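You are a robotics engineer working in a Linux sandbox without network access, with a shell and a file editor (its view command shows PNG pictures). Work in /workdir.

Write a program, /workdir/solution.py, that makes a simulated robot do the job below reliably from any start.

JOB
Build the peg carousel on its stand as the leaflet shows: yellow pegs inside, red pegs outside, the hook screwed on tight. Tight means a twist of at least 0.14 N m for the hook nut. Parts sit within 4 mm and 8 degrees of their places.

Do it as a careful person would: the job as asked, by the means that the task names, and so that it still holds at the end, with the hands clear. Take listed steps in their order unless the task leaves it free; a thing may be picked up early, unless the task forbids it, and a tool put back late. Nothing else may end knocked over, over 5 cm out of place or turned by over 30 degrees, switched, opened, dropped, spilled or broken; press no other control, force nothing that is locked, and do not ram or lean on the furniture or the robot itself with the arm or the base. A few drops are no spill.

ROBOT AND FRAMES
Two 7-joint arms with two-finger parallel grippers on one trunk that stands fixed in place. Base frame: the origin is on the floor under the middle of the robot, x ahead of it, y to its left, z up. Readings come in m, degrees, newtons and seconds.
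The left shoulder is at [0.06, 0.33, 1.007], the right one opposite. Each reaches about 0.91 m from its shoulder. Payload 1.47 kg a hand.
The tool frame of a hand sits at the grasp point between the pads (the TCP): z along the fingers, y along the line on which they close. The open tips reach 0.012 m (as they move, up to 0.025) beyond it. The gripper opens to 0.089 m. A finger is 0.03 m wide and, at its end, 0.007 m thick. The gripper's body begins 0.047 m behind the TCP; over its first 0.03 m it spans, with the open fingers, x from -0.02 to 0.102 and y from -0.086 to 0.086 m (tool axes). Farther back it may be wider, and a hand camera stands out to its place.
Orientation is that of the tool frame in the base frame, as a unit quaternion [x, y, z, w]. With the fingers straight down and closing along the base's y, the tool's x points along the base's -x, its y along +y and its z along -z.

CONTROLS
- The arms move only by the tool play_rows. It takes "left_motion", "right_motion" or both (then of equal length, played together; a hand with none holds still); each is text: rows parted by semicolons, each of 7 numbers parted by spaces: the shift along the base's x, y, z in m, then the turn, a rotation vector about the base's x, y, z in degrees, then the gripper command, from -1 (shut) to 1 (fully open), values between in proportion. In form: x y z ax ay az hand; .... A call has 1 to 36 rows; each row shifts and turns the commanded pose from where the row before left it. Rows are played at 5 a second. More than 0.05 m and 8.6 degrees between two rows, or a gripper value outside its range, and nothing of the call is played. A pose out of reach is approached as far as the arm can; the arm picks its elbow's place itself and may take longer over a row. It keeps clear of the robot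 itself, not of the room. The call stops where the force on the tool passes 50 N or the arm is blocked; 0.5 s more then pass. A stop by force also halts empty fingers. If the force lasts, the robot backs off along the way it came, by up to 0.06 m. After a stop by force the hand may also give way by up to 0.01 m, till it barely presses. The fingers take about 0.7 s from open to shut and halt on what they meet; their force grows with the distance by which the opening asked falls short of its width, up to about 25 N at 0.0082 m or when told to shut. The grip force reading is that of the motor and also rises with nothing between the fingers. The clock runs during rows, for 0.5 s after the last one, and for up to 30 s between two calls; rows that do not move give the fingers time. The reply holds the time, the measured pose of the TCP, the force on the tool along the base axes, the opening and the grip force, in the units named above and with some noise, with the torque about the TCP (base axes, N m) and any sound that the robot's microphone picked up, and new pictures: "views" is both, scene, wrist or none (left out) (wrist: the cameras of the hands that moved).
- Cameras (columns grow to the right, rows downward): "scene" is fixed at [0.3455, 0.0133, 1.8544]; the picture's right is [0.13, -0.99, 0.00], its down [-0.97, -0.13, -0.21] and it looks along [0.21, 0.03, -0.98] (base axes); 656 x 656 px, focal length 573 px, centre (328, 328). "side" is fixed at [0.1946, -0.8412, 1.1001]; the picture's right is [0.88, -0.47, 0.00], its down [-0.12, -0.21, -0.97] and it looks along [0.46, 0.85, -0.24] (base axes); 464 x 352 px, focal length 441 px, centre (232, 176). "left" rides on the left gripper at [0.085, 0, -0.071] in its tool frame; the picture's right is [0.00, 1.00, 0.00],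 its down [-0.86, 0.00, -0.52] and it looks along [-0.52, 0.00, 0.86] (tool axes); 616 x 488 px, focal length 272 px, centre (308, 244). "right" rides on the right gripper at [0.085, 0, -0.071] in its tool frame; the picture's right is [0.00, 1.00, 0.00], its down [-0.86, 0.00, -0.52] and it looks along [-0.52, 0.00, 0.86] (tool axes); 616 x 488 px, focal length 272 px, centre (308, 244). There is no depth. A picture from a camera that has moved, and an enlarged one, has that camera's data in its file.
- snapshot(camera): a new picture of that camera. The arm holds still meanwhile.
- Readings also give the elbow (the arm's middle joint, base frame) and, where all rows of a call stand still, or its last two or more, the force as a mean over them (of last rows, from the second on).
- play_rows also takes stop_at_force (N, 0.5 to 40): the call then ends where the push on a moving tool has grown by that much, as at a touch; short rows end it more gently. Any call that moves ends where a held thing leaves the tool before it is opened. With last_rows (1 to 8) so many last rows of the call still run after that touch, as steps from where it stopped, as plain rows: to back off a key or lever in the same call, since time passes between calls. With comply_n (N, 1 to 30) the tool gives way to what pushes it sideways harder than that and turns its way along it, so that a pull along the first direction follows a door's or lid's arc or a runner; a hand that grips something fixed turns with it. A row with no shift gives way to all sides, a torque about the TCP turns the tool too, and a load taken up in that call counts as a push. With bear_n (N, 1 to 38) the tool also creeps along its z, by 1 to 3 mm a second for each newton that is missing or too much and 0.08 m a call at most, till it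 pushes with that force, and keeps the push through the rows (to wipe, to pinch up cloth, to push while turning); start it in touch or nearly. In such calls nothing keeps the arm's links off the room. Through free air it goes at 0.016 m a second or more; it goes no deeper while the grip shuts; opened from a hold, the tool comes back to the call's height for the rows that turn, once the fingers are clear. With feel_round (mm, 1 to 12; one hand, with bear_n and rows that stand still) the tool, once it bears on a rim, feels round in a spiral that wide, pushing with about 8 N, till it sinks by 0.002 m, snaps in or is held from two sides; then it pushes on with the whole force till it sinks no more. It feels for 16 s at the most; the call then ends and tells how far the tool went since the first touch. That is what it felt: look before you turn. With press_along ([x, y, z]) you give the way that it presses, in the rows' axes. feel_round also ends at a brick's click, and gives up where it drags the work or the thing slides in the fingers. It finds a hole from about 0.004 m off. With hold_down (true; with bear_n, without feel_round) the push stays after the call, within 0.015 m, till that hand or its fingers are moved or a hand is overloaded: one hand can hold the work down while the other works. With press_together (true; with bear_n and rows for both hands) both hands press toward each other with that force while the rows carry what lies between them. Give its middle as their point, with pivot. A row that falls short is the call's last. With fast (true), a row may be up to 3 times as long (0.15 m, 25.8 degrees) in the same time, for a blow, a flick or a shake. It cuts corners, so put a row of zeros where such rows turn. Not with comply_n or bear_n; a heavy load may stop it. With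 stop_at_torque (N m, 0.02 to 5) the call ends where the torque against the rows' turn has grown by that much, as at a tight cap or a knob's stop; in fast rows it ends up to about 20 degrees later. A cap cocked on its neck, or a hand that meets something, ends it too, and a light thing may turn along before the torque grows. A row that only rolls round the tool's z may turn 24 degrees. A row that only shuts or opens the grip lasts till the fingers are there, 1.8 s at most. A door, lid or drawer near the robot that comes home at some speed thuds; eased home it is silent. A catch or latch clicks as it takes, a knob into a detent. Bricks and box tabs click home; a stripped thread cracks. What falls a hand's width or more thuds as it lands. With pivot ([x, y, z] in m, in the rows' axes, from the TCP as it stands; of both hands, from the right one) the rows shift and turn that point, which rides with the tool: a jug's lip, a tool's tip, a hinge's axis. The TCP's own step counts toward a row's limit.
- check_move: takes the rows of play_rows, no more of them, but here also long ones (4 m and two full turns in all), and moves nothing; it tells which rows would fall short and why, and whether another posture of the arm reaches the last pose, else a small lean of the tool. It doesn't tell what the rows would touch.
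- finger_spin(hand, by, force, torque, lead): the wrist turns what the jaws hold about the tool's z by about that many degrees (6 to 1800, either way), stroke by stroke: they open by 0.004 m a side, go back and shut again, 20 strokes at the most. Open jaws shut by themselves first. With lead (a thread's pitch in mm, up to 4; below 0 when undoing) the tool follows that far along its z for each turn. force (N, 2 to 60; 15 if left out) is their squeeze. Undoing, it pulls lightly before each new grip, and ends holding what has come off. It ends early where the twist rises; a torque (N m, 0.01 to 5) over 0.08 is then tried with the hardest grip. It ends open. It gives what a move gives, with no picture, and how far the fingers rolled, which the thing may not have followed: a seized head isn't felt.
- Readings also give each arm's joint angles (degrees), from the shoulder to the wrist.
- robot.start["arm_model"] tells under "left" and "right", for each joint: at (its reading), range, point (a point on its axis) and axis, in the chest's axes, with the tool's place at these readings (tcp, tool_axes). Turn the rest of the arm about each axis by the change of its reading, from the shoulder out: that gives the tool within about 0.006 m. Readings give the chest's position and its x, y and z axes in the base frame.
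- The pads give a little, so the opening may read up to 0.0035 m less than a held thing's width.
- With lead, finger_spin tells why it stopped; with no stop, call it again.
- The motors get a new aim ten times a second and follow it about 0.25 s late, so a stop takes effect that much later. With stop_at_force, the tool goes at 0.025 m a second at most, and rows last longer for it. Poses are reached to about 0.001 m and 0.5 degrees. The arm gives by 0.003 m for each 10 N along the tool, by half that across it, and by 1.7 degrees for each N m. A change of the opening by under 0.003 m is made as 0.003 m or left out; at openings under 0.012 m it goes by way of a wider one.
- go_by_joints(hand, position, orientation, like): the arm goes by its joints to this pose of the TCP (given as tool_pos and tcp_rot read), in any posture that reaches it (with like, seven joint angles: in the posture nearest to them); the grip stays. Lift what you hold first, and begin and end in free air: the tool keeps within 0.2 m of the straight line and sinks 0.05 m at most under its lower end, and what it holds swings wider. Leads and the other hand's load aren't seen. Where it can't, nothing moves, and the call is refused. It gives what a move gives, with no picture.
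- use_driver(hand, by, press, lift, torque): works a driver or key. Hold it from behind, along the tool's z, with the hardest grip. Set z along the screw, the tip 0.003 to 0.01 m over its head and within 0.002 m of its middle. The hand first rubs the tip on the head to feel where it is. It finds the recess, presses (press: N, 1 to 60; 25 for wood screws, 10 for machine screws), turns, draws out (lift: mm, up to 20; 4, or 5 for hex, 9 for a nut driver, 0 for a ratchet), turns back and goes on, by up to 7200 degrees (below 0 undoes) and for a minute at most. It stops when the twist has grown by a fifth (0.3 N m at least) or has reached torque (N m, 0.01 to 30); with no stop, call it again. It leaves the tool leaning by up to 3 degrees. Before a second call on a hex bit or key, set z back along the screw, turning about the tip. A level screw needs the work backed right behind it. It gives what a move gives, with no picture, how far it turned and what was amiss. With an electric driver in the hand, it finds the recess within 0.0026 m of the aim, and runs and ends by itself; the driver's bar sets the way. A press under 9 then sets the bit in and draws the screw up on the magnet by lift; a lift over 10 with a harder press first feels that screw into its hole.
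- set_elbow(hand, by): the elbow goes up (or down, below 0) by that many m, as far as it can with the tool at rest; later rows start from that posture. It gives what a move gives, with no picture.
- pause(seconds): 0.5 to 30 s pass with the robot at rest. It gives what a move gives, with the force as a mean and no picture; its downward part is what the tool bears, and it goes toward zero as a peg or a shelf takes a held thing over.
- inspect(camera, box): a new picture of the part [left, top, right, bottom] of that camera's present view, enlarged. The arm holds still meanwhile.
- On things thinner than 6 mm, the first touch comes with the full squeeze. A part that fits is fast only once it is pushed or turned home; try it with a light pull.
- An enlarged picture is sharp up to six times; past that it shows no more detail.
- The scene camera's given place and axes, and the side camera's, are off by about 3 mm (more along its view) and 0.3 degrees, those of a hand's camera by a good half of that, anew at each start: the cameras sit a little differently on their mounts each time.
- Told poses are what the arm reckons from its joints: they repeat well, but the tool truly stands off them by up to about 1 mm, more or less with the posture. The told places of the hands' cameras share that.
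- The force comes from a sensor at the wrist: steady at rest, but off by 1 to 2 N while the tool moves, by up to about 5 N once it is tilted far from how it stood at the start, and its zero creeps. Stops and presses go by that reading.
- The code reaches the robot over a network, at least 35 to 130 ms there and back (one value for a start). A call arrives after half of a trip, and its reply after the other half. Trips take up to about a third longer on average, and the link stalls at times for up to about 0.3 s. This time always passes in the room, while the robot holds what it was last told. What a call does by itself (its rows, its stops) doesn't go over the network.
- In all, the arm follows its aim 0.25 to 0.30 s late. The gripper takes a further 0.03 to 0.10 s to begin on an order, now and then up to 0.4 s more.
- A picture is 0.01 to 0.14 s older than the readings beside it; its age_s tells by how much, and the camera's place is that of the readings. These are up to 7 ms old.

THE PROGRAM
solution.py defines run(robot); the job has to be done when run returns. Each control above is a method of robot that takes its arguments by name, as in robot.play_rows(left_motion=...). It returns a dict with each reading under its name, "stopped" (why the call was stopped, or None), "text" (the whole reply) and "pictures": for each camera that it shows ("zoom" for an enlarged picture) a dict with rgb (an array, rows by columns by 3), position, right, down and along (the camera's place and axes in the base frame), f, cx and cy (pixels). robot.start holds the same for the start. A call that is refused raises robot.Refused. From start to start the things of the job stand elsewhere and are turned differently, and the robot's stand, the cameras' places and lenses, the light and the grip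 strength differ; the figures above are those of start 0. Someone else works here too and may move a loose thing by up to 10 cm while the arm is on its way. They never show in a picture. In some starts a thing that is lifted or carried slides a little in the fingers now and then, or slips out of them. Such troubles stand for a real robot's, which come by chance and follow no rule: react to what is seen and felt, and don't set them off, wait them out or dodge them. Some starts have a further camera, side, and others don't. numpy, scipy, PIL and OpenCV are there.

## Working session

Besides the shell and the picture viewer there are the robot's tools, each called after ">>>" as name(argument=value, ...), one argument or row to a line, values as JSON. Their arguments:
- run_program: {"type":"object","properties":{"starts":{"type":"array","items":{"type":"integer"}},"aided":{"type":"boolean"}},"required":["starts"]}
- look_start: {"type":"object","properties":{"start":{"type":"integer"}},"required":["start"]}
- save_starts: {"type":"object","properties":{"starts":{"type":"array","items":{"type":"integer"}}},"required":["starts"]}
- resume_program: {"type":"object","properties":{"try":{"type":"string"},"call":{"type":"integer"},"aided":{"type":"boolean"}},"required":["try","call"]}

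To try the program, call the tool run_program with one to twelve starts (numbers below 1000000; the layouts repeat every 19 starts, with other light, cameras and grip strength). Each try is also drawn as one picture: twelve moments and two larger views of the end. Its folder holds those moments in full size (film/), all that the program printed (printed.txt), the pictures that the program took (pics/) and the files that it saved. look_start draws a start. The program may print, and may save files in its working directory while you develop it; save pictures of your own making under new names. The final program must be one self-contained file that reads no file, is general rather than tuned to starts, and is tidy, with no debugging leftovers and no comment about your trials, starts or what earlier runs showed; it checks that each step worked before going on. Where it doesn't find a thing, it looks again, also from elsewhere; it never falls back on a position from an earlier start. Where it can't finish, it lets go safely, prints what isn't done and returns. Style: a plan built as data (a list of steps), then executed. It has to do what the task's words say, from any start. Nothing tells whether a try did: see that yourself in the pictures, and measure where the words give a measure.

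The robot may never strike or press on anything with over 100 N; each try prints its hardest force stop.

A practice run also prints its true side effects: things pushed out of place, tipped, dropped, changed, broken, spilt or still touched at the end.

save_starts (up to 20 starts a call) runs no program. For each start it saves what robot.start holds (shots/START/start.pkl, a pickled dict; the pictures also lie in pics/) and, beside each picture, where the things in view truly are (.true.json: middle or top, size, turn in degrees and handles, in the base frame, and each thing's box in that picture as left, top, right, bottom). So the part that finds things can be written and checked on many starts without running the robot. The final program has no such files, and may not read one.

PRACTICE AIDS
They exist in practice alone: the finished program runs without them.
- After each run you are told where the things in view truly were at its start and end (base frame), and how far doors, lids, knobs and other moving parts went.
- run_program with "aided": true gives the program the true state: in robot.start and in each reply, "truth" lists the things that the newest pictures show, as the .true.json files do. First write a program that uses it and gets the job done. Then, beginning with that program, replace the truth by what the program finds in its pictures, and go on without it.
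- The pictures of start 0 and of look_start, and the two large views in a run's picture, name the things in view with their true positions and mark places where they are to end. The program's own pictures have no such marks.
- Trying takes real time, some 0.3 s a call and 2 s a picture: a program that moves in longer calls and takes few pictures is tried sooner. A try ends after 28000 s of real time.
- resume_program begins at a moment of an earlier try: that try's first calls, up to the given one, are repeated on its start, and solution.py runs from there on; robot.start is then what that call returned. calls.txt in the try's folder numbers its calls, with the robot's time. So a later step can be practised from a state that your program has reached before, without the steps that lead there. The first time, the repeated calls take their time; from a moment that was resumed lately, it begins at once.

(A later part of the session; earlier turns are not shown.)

```bash
cd /workdir && wc -l src/*.py dev/*.py && cat dev/build.sh && cat src/00_base.py src/10_shapes.py src/12_bodies.py
```

```text
   126 src/00_base.py
   149 src/10_shapes.py
    58 src/12_bodies.py
   307 src/20_vision.py
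    76 src/30_kinematics.py
    55 src/40_clutter.py
   232 src/50_robot.py
    39 src/60_bench.py
   112 src/62_kinds.py
   160 src/64_survey.py
   238 src/66_planner.py
   218 src/70_site.py
   472 src/80_job.py
    38 src/90_run.py
    40 dev/common.py
    53 dev/dimfit.py
    17 dev/dims0.py
    19 dev/dims1.py
    13 dev/dims2.py
     6 dev/fits.py
    20 dev/grid.py
    99 dev/hook.py
    17 dev/kin0.py
    16 dev/mont.py
    24 dev/ortho_all.py
    12 dev/sub.py
    50 dev/t_cal.py
    13 dev/t_cal2.py
    18 dev/t_cmd.py
    13 dev/t_dbg.py
     9 dev/t_dbg2.py
    12 dev/t_dbg3.py
     5 dev/t_hook.py
    11 dev/t_hookdim.py
    16 dev/t_hub.py
    11 dev/t_kin.py
    17 dev/t_pair.py
    21 dev/t_plan.py
     8 dev/t_plan2.py
    32 dev/x1.py
    17 dev/x10.py
    11 dev/x11.py
     9 dev/x12.py
    19 dev/x2.py
    28 dev/x3.py
    25 dev/x4.py
     5 dev/x5.py
    13 dev/x6.py
     7 dev/x7.py
    30 dev/x8.py
    13 dev/x9.py
    64 dev/xlib.py
     9 dev/xt.py
  3102 total
#!/bin/bash
# build.sh [experiment files...]  -> solution.py with the dev hook;  RESUME="run n" to start from a checkpoint
cd /workdir && rm -f dev/resume.json
[ -n "$RESUME" ] && python -c "import json;d,n='$RESUME'.split();json.dump([d,int(n)],open('dev/resume.json','w'))"
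cat src/*.py "$@" dev/hook.py > solution.py && python -c "import ast;ast.parse(open('solution.py').read())"
"""Builds the peg carousel: six arms into the hub, the hook nut onto its stud, then the pegs.

Every part is found by fitting its shape to the pictures, picked with a grip that also suits its
place (passed from hand to hand where it lies the wrong way round), measured again in the fingers,
set in by touch and looked at afterwards. Lengths are in metres, the parts' drawings in millimetres.
"""
import itertools
from contextlib import suppress
from dataclasses import dataclass, field
from functools import cached_property, lru_cache

import cv2
import numpy as np
from scipy import ndimage
from scipy.spatial import ConvexHull, cKDTree
from scipy.spatial.transform import Rotation

MM = 0.001
UP = np.array([0.0, 0.0, 1.0])
HANDS = ("left", "right")
OTHER = {"left": "right", "right": "left"}


class Setback(Exception):
    """A step did not work; it can be tried again after a new look."""


# ---------------------------------------------------------------- poses (4 x 4 matrices)

def unit(v):
    return np.asarray(v, float) / np.linalg.norm(v)


def dot(a, b):
    return np.einsum("...i,...i", a, b)


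def units(v):
    return v / np.maximum(np.linalg.norm(v, axis=-1, keepdims=True), 1e-9)


def pose(rotation=None, position=(0, 0, 0)):
    T = np.eye(4)
    T[:3, 3] = position
    if rotation is not None:
        T[:3, :3] = rotation
    return T


def inverse(T):
    return pose(T[:3, :3].T, -T[:3, :3].T @ T[:3, 3])


def carry(T, points):
    return np.asarray(points, float) @ T[:3, :3].T + T[:3, 3]


def within(T, points):
    """The points as the frame T has them."""
    return (np.asarray(points, float) - T[:3, 3]) @ T[:3, :3]


def spin(vector):
    """The rotation matrix of a rotation vector in radians."""
    return cv2.Rodrigues(np.asarray(vector, float))[0]


def turn(yaw=0.0, pitch=0.0, roll=0.0):
    """Turns about z, then the new y, then the new x, in degrees."""
    a, b, c = np.radians([yaw, pitch, roll])
    return spin([0, 0, a]) @ spin([0, b, 0]) @ spin([c, 0, 0])


def turn_between(A, B):
    """The rotation vector, in base axes, that takes orientation A to B."""
    return Rotation.from_matrix(B[:3, :3] @ A[:3, :3].T).as_rotvec()


def degrees_between(A, B):
    return np.degrees(np.linalg.norm(turn_between(A, B)))


def shifted(T, by):
    return pose(T[:3, :3], T[:3, 3] + by)


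def raised(T, by):
    return shifted(T, UP * by)


def nudged(T, twist):
    """T shifted and turned about its own origin, both in base axes."""
    return pose(spin(twist[3:]) @ T[:3, :3], T[:3, 3] + twist[:3])


def twist_between(A, B):
    return np.r_[B[:3, 3] - A[:3, 3], turn_between(A, B)]


def blend(A, B, share):
    return nudged(A, share * twist_between(A, B))


def cross_matrix(v):
    return np.array([[0, -v[2], v[1]], [v[2], 0, -v[0]], [-v[1], v[0], 0]])


def twist_map(frame, point):
    """Takes a twist of a frame, in its own axes, to the twist in base axes of a point riding on it."""
    R = frame[:3, :3]
    return np.block([[R, -cross_matrix(point - frame[:3, 3]) @ R], [np.zeros((3, 3)), R]])


def stiffness(shift, degrees):
    """The inverse covariance of a pose that is known to within these amounts."""
    spread = np.r_[np.broadcast_to(shift, 3), np.radians(np.broadcast_to(degrees, 3))]
    return np.diag(spread ** -2.0)


def heading(v):
    return np.degrees(np.arctan2(v[1], v[0]))


def lean(v):
    """Degrees between a unit vector and straight up."""
    return np.degrees(np.arccos(np.clip(v[2], -1, 1)))


# ---------------------------------------------------------------- shapes

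class Shape:
    """A union of convex pieces, each given by the points (in mm) that span it."""

    def __init__(self, pieces, spacing=2.0):
        self.hulls = [ConvexHull(np.asarray(points, float) * MM) for points in pieces]
        self.spacing = spacing * MM
        planes = [np.unique(hull.equations.round(7), axis=0) for hull in self.hulls]
        self.rows = [slice(*ends) for ends in itertools.pairwise(np.cumsum([0] + [len(p) for p in planes]))]
        self.planes = np.vstack(planes).astype(np.float32)
        self.corners = np.vstack([hull.points[hull.vertices] for hull in self.hulls])
        self.middle = (self.corners.min(0) + self.corners.max(0)) / 2
        self.radius = np.linalg.norm(self.corners - self.middle, axis=1).max()

    def distance(self, points):
        """How far each point is outside at the least; negative inside."""
        heights = self.planes[:, :3] @ points.T.astype(np.float32) + self.planes[:, 3:]
        return np.min([heights[rows].max(0) for rows in self.rows], axis=0)

    def first_hit(self, eye, points):
        """Where the ray from the eye through each point (at 1) enters the shape; inf if it misses."""
        rays = points - eye
        hit = np.full(len(points), np.inf)
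        middle = self.middle - eye
        near = np.flatnonzero((rays @ middle) ** 2 > (middle @ middle - self.radius ** 2) * dot(rays, rays))
        if len(near):
            slope = self.planes[:, :3] @ rays[near].T.astype(np.float32)
            slope[slope == 0] = 1e-12
            at = -(self.planes[:, :3] @ eye.astype(np.float32) + self.planes[:, 3])[:, None] / slope
            enter, leave = np.where(slope < 0, at, 0), np.where(slope > 0, at, np.inf)
            enter, leave = np.array([(enter[rows].max(0), leave[rows].min(0)) for rows in self.rows]).transpose(1, 0, 2)
            hit[near] = np.where(enter < leave, enter, np.inf).min(0)
        return hit

    @cached_property
    def edges(self):
        """Samples along the outer edges: point, direction and the normals of both faces."""
        samples = []
        for hull in self.hulls:
            for face, neighbours in enumerate(hull.neighbors):
                for corner, other in enumerate(neighbours):
                    one, two = hull.equations[face, :3], hull.equations[other, :3]
                    if other < face or one @ two > 0.9999:
                        continue
                    a, b = hull.points[np.delete(hull.simplices[face], corner)]
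                    count = int(np.linalg.norm(b - a) / self.spacing + 0.63)
                    samples += [(a + (b - a) * (k + 0.5) / count, unit(b - a), one, two) for k in range(count)]
        point, along, one, two = np.array(samples).transpose(1, 0, 2)
        free = np.ones(len(point), bool)
        for face, other in ((one, two), (two, one)):
            inward = face * (face * other).sum(1, keepdims=True) - other
            inward /= np.linalg.norm(inward, axis=1, keepdims=True)
            free &= self.distance(point + 0.05 * MM * face + 0.1 * MM * inward) > 0
        return point[free], along[free], one[free], two[free]

    @cached_property
    def cloud(self):
        """Points that cover the surface, about one and a half spacings apart."""
        points = []
        for hull in self.hulls:
            for a, b, c in hull.points[hull.simplices]:
                n = int(max(map(np.linalg.norm, (b - a, c - a, c - b))) / self.spacing) + 1
                i, j = np.triu_indices(n + 1)
                points.append(a + np.outer(i, b - a) / n + np.outer(j - i, c - a) / n)
        points = np.vstack(points)
        points = points[self.distance(points) > -0.05 * MM]
        outermost = np.argsort(-np.linalg.norm(points - self.middle, axis=1))
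        return thinned(points[outermost], 1.5 * self.spacing)


def thinned(points, cell):
    return points[np.unique(np.floor(points / cell + 0.5), axis=0, return_index=True)[1]]


def box(xs, ys, zs):
    return np.array(list(itertools.product(xs, ys, zs)), float)


def circle(radius, sides, start=0.0, end=360.0):
    angles = np.radians(np.linspace(start, end, sides + 1))
    return radius * np.c_[np.cos(angles), np.sin(angles)]


def ball(radius, step):
    return radius * np.array([turn(a, b)[:, 0] for a in range(0, 360, step) for b in range(-90, 91, step)])


def prism(outline, zs):
    return np.array([(x, y, z) for x, y in outline for z in zs], float)


def lathe(profile, sides=32):
    return np.vstack([prism(circle(radius, sides)[:-1], [z]) for radius, z in profile])


def arm_shape(bar=6.0, high=12.0, back=7.0, inner=54.0, outer=100.0, hole=(7.9, 5.8), frame=(11.5, 9.5),
              tenon=(6.0, 4.5, 20.0), lead=(1.5, 1.5, 3.0)):
    """Origin where the tenon meets the bar; x along the bar, z up."""
    pieces = [box((-back, inner - hole[0]), (-bar, bar), (0, high)),
              box((inner + hole[0], outer - hole[0]), (-bar, bar), (0, high)),
              np.vstack([box((-tenon[0], tenon[0]), (-tenon[1], tenon[1]), (lead[2] - tenon[2], 1)),
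                         box((lead[0] - tenon[0], tenon[0] - lead[0]), (lead[1] - tenon[1], tenon[1] - lead[1]), [-tenon[2]])])]
    corner = np.array(frame) - 2 + circle(2, 2, 0, 90)
    rim = np.vstack([corner * sign for sign in itertools.product((1, -1), repeat=2)])
    for middle, axis, sign in itertools.product((inner, outer), (0, 1), (1, -1)):
        wall = rim.copy()
        wall[:, axis] = sign * np.maximum(rim[:, axis], hole[axis])
        pieces.append(prism(wall + (middle, 0), (0, high)))
    return Shape(pieces)


def peg_shape(head=(10.0, 8.0, 11.0), radius=2.0, half=4.5, top=7.35, waist=(5.0, 30.0), toe=(5.0, 44.0),
              tip=(3.4, 50.0)):
    """Origin under the head's middle; x along the head's long side, z up."""
    core = box((radius - head[0], head[0] - radius), (radius - head[1], head[1] - radius), (radius, head[2] - radius))
    sections = [box((-w, w), (-half, half), [-z]) for w, z in ((top, -1), waist, toe, tip)]
    return Shape([(core[:, None] + ball(radius, 30)).reshape(-1, 3), np.vstack(sections[:2]), np.vstack(sections[1:])], 1.5)


def hook_shape(disc=(27.0, 12.0), boss=(11.0, 22.0), wire=4.0, stem=35.0, ring=(0.0, 57.0, 19.0), span=(-60.0, 190.5), bevel=1.2):
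    """Origin under the disc's middle; z along the stem, x toward the ring's closed side."""
    arc = circle(ring[2], 12, *span) + ring[:2]
    path = np.vstack([(0, boss[1] - 1), (0, stem), arc])
    steps = np.diff(path, axis=0)
    steps /= np.linalg.norm(steps, axis=1, keepdims=True)
    ways = np.vstack([steps[:1], steps[1:] + steps[:-1], steps[-1:]])
    hoops = [[(x - u * way[1], v, z + u * way[0]) for u, v in circle(wire, 12)[:-1]]
             for (x, z), way in zip(path, map(unit, ways))]
    return Shape([lathe([(disc[0] - bevel, 0), (disc[0], bevel), (disc[0], disc[1] - bevel), (disc[0] - bevel, disc[1])]),
                  lathe([(boss[0], disc[1] - 1), (boss[0], boss[1] - 1), (boss[0] - 1, boss[1])], 16),
                  *[a + b for a, b in zip(hoops, hoops[1:])]], 2.0)


def hub_shape(radius=34.0, at=22.0, slot=(6.4, 4.9), boss=(8.0, 12.0), stud=(4.0, 23.0), deep=69.0):
    """Origin in the middle of the top face; x toward a slot. Its edges are the rims of that face."""
    shape = Shape([lathe([(radius, -35), (radius, 0)], 48), lathe([(boss[0], -1), boss], 16),
                   lathe([(stud[0], 0), stud], 12), lathe([(26, -deep), (26, -30)], 16),
                   lathe([(44, -deep), (44, 9 - deep)], 24)])
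    samples = [(radius * turn(a)[:, 0], turn(a)[:, 1], UP, turn(a)[:, 0]) for a in range(0, 360, 3)]
    for place, side, share in itertools.product(range(0, 360, 60), range(4), np.linspace(-0.75, 0.75, 6)):
        out, along = turn(place + 90 * side).T[:2]
        point = at * turn(place)[:, 0] + slot[side % 2] * out + share * slot[1 - side % 2] * along
        samples.append((point, along, UP, -out))
    point, *directions = np.array(samples).transpose(1, 0, 2)
    shape.edges = (point * MM, *directions)
    return shape


def finger_tip(opening):
    """How far the fingertips reach beyond the TCP at this opening, both in mm."""
    return np.sqrt(57.7 ** 2 - (opening / 2 - 8) ** 2) - 32.7


@lru_cache(None)
def gripper_shape(opening, whole=True):
    """The gripper in its tool frame at an opening in whole mm; if not whole, only what its camera sees."""
    out = min(50, 86 - opening / 2)
    linkage = [(x, y, z) for x in (-8, 8) for y, z in ((4, -45), (17, -45), (30, -60), (out, -72), (out, -105), (4, -105))]
    finger = [box((-15, 15), (0, 7), (-38, 0)), box((-8, 8), (1, 13), (-45, -12)), box((-14, 14), (0, 17), (-51, -37)),
              np.array(linkage, float)]
    pieces = [(piece + (0, opening / 2, finger_tip(opening))) * (1, side, 1) for piece in finger for side in (1, -1)]
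    pieces.append(np.vstack([box((-20, 29), (-50, 50), [-45]), box((-37, 37), (-50, 50), [-150])]))
    if whole:
        pieces += [box((-57, -30), (-18, 18), (-124, -79)), box((72, 112), (-22, 22), (-104, -60)),
                   np.vstack([box((75, 95), (-12, 12), [-85]), box([30], (-12, 12), (-135, -105))]),
                   lathe([(44, -150), (56, -290)], 8)]
    return Shape(pieces, 4.0)


def pads_shape():
    """The ends of the wide open fingers, as the hand's camera sees them."""
    shape = Shape([box((-14, 16), (44.45 * side, 51 * side), (-26, 10)) for side in (1, -1)], 1.0)
    shape.edges = tuple(column[shape.edges[0][:, 2] > -0.01] for column in shape.edges)
    return shape


def racks_shape(rails=(10.5, 291.5, 29.5, 128.0, 6.1, 25.5), blocks=(-28.0, -268.0, 58.2, 95.3, 13.0, 19.5)):
    """The two rails for the arms and the three blocks for the pegs, from the middle of the mat's top."""
    return Shape([box((x + k * apart - half, x + k * apart + half), (y - long, y + long), (0, high))
                  for (x, y, apart, long, half, high), ks in ((rails, (-1, 1)), (blocks, (-1, 0, 1))) for k in ks], 2.5)


def by_nearest_slot(points):
    """For points in the hub's frame: how many mm out along the nearest slot's line, and how many beside it."""
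    angle = (np.arctan2(points[:, 1], points[:, 0]) + np.pi / 6) % (np.pi / 3) - np.pi / 6
    return np.hypot(points[:, 0], points[:, 1]) / MM * (np.cos(angle), abs(np.sin(angle)))


def hub_face(points):
    out, beside = by_nearest_slot(points)
    return (np.hypot(out, beside) < 34) & ((abs(out - 22) > 6.4) | (beside > 4.9))


def spokes(points):
    out, beside = by_nearest_slot(points)
    return (out > 30) & (out < 133) & (beside < 7)


ARM, PEG, HOOK, HUB, RACKS, PADS = arm_shape(), peg_shape(), hook_shape(), hub_shape(), racks_shape(), pads_shape()
MAT_HALF, MAT_THICK, HUB_HEIGHT = np.array([0.165, 0.440]), 0.009, 0.069
MAT = Shape([box((-165, 165), (-440, 440), (-9, 0))], 3.0)
MAT.cloud = MAT.edges[0]
LEAFLET = Shape([[(x, y, z) for x, z in ((175, -9), (323, 248), (327, -9)) for y in (-212, 212)]], 7.0)
TABLE = box((-207, 375), (-510, 510), [-9]) * MM
```

```bash
cd /workdir && cat src/70_site.py src/90_run.py
```

```text
# ---------------------------------------------------------------- what is where

SURE = 0.6
LOOSE_LAYER = 0.065


class Site:
    """The robot at the bench, with what it knows of the loose parts and of the carousel so far."""

    def __init__(self, robot):
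        self.rig = Rig(robot)
        self.hands = list(self.rig.hands.values())
        self.bench, self.loose, self.missed, self.surveys = None, [], [], 0
        self.setbacks = 0
        self.hub = Seat(HUBS, None, np.eye(4))
        self.arm_seats = arms = [Seat(ARMS, self.hub, pose(turn(a), turn(a)[:, 0] * 0.022)) for a in range(0, 360, 60)]
        self.groups = {"every other slot": arms[::2], "the slots between": arms[1::2],
                       "the stud": [Seat(HOOKS, self.hub, pose(None, (0, 0, 0.012)))],
                       "the inner holes": [Seat(YELLOW_PEGS, arm, pose(None, (0.054, 0, 0.012))) for arm in arms],
                       "the outer holes": [Seat(RED_PEGS, arm, pose(None, (0.100, 0, 0.012))) for arm in arms]}
        self.seats = [seat for group in self.groups.values() for seat in group]

    @property
    def parts(self):
        return self.loose + [seat.part for seat in self.seats if seat.part]

    @property
    def spokes(self):
        """Points that span the carousel's arms."""
        return carry(self.bench.hub, prism(circle(130, 12), [12]) * MM)

    def others(self, *parts):
        """All known bodies but these parts."""
        left_out = [part.kind.shape for part in parts if part.kind is HUBS]
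        return [body for body in self.bench.bodies if body[0] not in left_out] + [p.body for p in self.parts if p not in parts]

    def clutter(self, *without):
        return Clutter(self.others(*without), self.bench.ground)

    def airspace(self, hand):
        """What a travelling hand keeps clear of: also the other hand and any part that is not where it was."""
        load = [hand.other.load.body] if hand.other.load else []
        return Clutter(self.others() + hand.other.bodies + load, lambda points: self.bench.ground(points) + LOOSE_LAYER)

    def go(self, hand, goal, opening=None):
        """Travels to the goal; where no straight way suits the arm, by way of its rest."""
        if hand.route(goal, self.airspace(hand)) is None:
            self.retire(hand)
            above = raised(goal, max(0, self.bench.mat[2, 3] + 0.27 - goal[2, 3]))
            if hand.route(goal, self.airspace(hand)) is None and np.isfinite(hand.chain.solve(above[None], 3)[1][0]):
                hand.swing(above)
        hand.travel(goal, self.airspace(hand), opening)

    def retire(self, hand):
        """Takes a hand to its rest, where it hides nothing and is in nobody's way."""
        if np.linalg.norm(hand.tool[:3, 3] - hand.rest[:3, 3]) < 0.01:
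            return
        if self.bench and hand.route(hand.rest, self.airspace(hand)):
            hand.travel(hand.rest, self.airspace(hand))
        elif self.bench:
            hand.move(raised(hand.tool, max(0.0, self.bench.mat[2, 3] + 0.27 - hand.tool[2, 3])))
        if abs(hand.reading("joint angles") - hand.chain.solve(hand.rest[None])[0][0]).max() > 25 and not hand.swing(hand.rest):
            hand.move(pose(hand.tool[:3, :3], blend(hand.tool, hand.rest, 0.5)[:3, 3]))
            hand.swing(hand.rest)

    def watch(self, hand, target, azimuth, elevation, distance):
        """Brings the hand's camera to look at the target; tells whether it could."""
        self.retire(hand.other)
        goal = hand.vantage(target, way(side_of(hand.name) * azimuth, elevation), distance, self.airspace(hand))
        if goal is not None:
            self.go(hand, goal)
        return goal is not None

    def find_bench(self):
        """Finds the hub and the mat, and on them and on the finger pads how the cameras sit."""
        if self.hub.part:
            return
        for camera in (self.rig.scene, self.rig.scene, *(hand.camera for hand in self.hands)):
            view = camera.take(camera.whole().centre, 1)
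            hub, likeness = spot((hub_face, (0.045, 0.045)), "light", view, (0.62, 0, 0.82), (0.25, 0.35), range(0, 60, 6))
            if likeness > 0.55:
                break
        else:
            raise Setback("the hub is not in sight")
        bare = (lambda p: (MAT.distance(p - UP * MM) < 0) & (RACKS.distance(p + UP * MM) > 0), (0.19, 0.47))
        mat = spot(bare, "mat", view, hub[:3, 3] - UP * HUB_HEIGHT, (0.1, 0.1), np.arange(-6, 7, 1.5))[0]
        self.bench = Bench(hub, mat)
        wide, close = [view], self.rig.scene.look(carry(hub, HUB.corners))
        for hand, (azimuth, elevation, distance) in itertools.product(self.hands, ((170, 62, 0.33), (110, 55, 0.19))):
            if self.watch(hand, hub[:3, 3], azimuth, elevation, distance):
                wide.append(hand.camera.take(hand.camera.whole().centre, 1))
                close += hand.camera.look(carry(hub, HUB.corners), 0.004)
        for view in wide[::-1]:
            view.balance(self.bench.grid(range(-150, 151, 20), range(-420, 421, 20)))
        level = stiffness(0.03, (0.03, 0.03, 10))
        for reaches, doubt in (((10, 7, 5, 3, 2, 1, 0, 0), 5 * MM), ((2, 1, 0, 0), None)):
            marks = [pad_mark(view) for view in wide if view.mount is not self.rig.scene.mount]
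            hub_fit = fit(HUB, "light", hub, close, reaches=reaches, prior=level, doubt=doubt)
            mat = pose(mat[:3, :3], (*mat[:2, 3], hub_fit.pose[2, 3] - HUB_HEIGHT))
            mat_fit = fit(MAT, "mat", mat, wide, reaches=reaches, prior=level, stride=2, doubt=doubt)
            calibrate([hub_fit, mat_fit], marks)
            hub, mat = hub_fit.pose, mat_fit.pose
        if hub_fit.score < SURE:
            raise Setback("the hub does not look as it should")
        self.bench = Bench(pose(turn(heading(hub[:, 0])), hub[:3, 3]),
                           pose(turn(heading(mat[:, 0])), (*mat[:2, 3], hub[2, 3] - HUB_HEIGHT)))
        self.hub.part = Part(HUBS, self.bench.hub)

    def refit(self, part, views, reaches=(2, 1, 0, 0), **options):
        """Measures a known part anew; tells whether the views bear it out."""
        found = fit(part.kind.shape, part.kind.colour, part.pose, views, self.others(part), reaches, **options)
        part.score = found.score
        if found.score > 0.4:
            part.pose = found.pose
        return found.score > 0.4

    def about_hub(self, degrees):
        axis = pose(None, self.bench.hub[:3, 3])
        return axis @ pose(turn(degrees)) @ inverse(axis)

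    def turn_carousel(self, degrees):
        """Notes that the carousel has turned within its play on the stand."""
        for seat in (self.hub, *self.seats):
            if seat.part:
                seat.part.pose = self.about_hub(degrees) @ seat.part.pose

    def sight(self, host, views, loads):
        """The fit of the hub or of one of its arms, if the views bear it out; follows the carousel's turn."""
        prior, fits = stiffness(1.0 * MM, (0.5, 1, 2) if host.kind is ARMS else (0.2, 0.2, 2)), []
        for yaw in (0, 2.5, -2.5, 5, -5):
            fits.append(fit(host.kind.shape, host.kind.colour, self.about_hub(yaw) @ host.pose, views,
                            self.others(host) + loads, (3, 2, 1, 0, 0, 0), prior, doubt=0.1 * MM))
            if fits[-1].score > 0.75 or fits[-1].expected < 35:
                break
        best = max(fits, key=lambda f: f.score)
        log("   host", [round(f.score, 2) for f in fits], best.expected, tw(host.pose, best.pose))
        if best.score < 0.5 or best.expected < 35:
            return None
        self.turn_carousel(heading(best.pose[:3, 0] @ host.pose[:3, :3]))
        return best

    def sight_arms(self, views, loads=(), rise=MM):
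        """Follows the carousel's turn and measures its arms anew; returns the fits that the views bear out."""
        arms, hub = [seat.part for seat in self.arm_seats if seat.part], self.hub.part.pose
        if len(arms) > 2 and rise <= MM:
            yaws = heading(hub[:, 0]) + np.arange(-12, 12.1, 1)
            found, likeness = spot((spokes, (0.14, 0.14)), "blue", views[0], hub[:3, 3] + UP * 0.009, (0.004, 0.004), yaws)
            log("   spokes", likeness, heading(found[:3, 0] @ hub[:3, :3]), found[:3, 3] - hub[:3, 3])
            self.turn_carousel(heading(found[:3, 0] @ hub[:3, :3]) * (likeness > 0.2))
        fits = {arm: fit(ARM, "blue", arm.pose, views, self.others(arm) + list(loads), (4, 3, 2, 1, 0, 0, 0),
                         stiffness((MM, MM, rise), (0.5, 1, 1.5)), doubt=0.1 * MM) for arm in arms}
        log("   arms", [(round(f.score, 2), f.expected) for f in fits.values()])
        return {arm: found for arm, found in fits.items() if found.score > 0.5 and found.expected > 50}

    def lacking(self, kind):
        return kind.count - sum(part.kind is kind for part in self.parts)

    def look_around(self, point):
        """Pictures of the table about a point, from three sides."""
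        hand = self.rig.hands["left" if point[1] > 0 else "right"]
        ring = carry(pose(None, point), box(range(-240, 241, 30), range(-270, 271, 30), (0, 60)) * MM)
        ring = ring[self.bench.over_table(ring) & ~self.bench.by_leaflet(ring)]
        views = []
        for azimuth, elevation in ((100, 50), (175, 62), (-100, 50)):
            if self.watch(hand, point, azimuth + 25 * ((self.surveys + 1) % 3 - 1), elevation, 0.36):
                views += hand.camera.look(ring, tiles=2)
        return views

    def survey(self):
        """Checks the known loose parts from above, and looks around until all the others are found."""
        for hand in self.hands:
            self.retire(hand)
        above = self.rig.scene.look(self.bench.grid(range(-207, 231, 40), range(-510, 511, 40), (-9, 60)), tiles=3)
        steady = stiffness(0.5 * MM, 0.5)
        for part in list(self.loose):
            seen = fit(part.kind.shape, part.kind.colour, part.pose, above, self.others(part), (2, 1, 0, 0), steady)
            if seen.expected > 15 and seen.score < 0.45:
                self.lose(part)
        halves, ends = list(self.bench.grid([0], (270, -270))), list(self.bench.grid((-90, 90), (100, -100)))
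        missed = [np.r_[point[:2].clip(halves[1][:2] - 0.13, halves[0][:2] + 0.13), halves[0][2]] for point in self.missed]
        views = list(above)
        for points in (missed[:2], halves, None, ends[:2], ends[2:]):
            doubtful = [part for part in self.loose if part.score < SURE]
            if not doubtful and not any(map(self.lacking, KINDS)):
                break
            points = [part.middle for part in doubtful[:2]] if points is None else points
            views += [view for point in points for view in self.look_around(point)]
            if points:
                self.search(views)
        self.missed, self.surveys = [], self.surveys + 1

    def search(self, views):
        self.loose = [part for part in self.loose if part.score >= SURE]
        found = []
        for kind in filter(self.lacking, KINDS):
            found += find_parts(kind, views, self.bench, self.others())[:self.lacking(kind)]
            self.loose += [part for part in found if part.kind is kind]
        for part in found:
            self.refit(part, views)
        for part, seat in itertools.product(found, self.seats):
            if seat.kind is part.kind and not seat.part and np.less(seat.misfit(part.pose), (5 * MM, 25 * MM, 12)).all():
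                seat.part = part
                self.loose.remove(part)

    def lose(self, part):
        """Forgets where a part is, but not where to look for it first."""
        self.missed.append(part.middle)
        self.loose = [other for other in self.loose if other is not part]


def pad_mark(view):
    """Where the open finger pads are, and where a hand camera's view has them."""
    tool, blockers, view.blockers = view.told @ inverse(HAND_CAMERA), view.blockers, ()
    seen = fit(PADS, "black", tool, [view], reaches=(4, 3, 2, 1, 0, 0), prior=stiffness(0.005, 0.05), doubt=1e-5)
    view.blockers = blockers
    return view, tool[:3, 3], seen.pose[:3, 3]


# ---------------------------------------------------------------- the plan

PLAN = [
    ("find the hub on its stand", Job.find_bench),
    ("find the loose parts", Job.survey),
    ("move parts out from where the carousel will be", Job.make_room),
    ("set three arms into every other slot", Job.fill, "every other slot"),
    ("set three arms into the slots between", Job.fill, "the slots between"),
    ("start the hook on the stud", Job.fill, "the stud"),
    ("screw the hook tight", Job.tighten),
    ("press the yellow pegs into the inner holes", Job.fill, "the inner holes"),
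    ("press the red pegs into the outer holes", Job.fill, "the outer holes"),
    ("look the carousel over with the hands clear", Job.look_over),
]
SETBACKS_IN_A_ROW, SETBACKS_IN_ALL = 8, 40


def run(robot):
    """Works through the plan. After a setback it goes through it again, and the steps skip what is done."""
    job, reached = Job(robot), 0
    for _ in range(SETBACKS_IN_ALL):
        try:
            job.empty_hands()
            for number, (_, step, *arguments) in enumerate(PLAN):
                step(job, *arguments)
                reached = max(reached, number + 1)
            print("The carousel is built.")
            return
        except (Setback, robot.Refused) as setback:
            print(f"Setback: {setback}.")
            job.setbacks += 1
            if job.setbacks >= SETBACKS_IN_A_ROW:
                break
    with suppress(Setback, robot.Refused):
        job.empty_hands()
    print("Not done: " + "; ".join(name for name, *_ in PLAN[reached:]) + ".")
```

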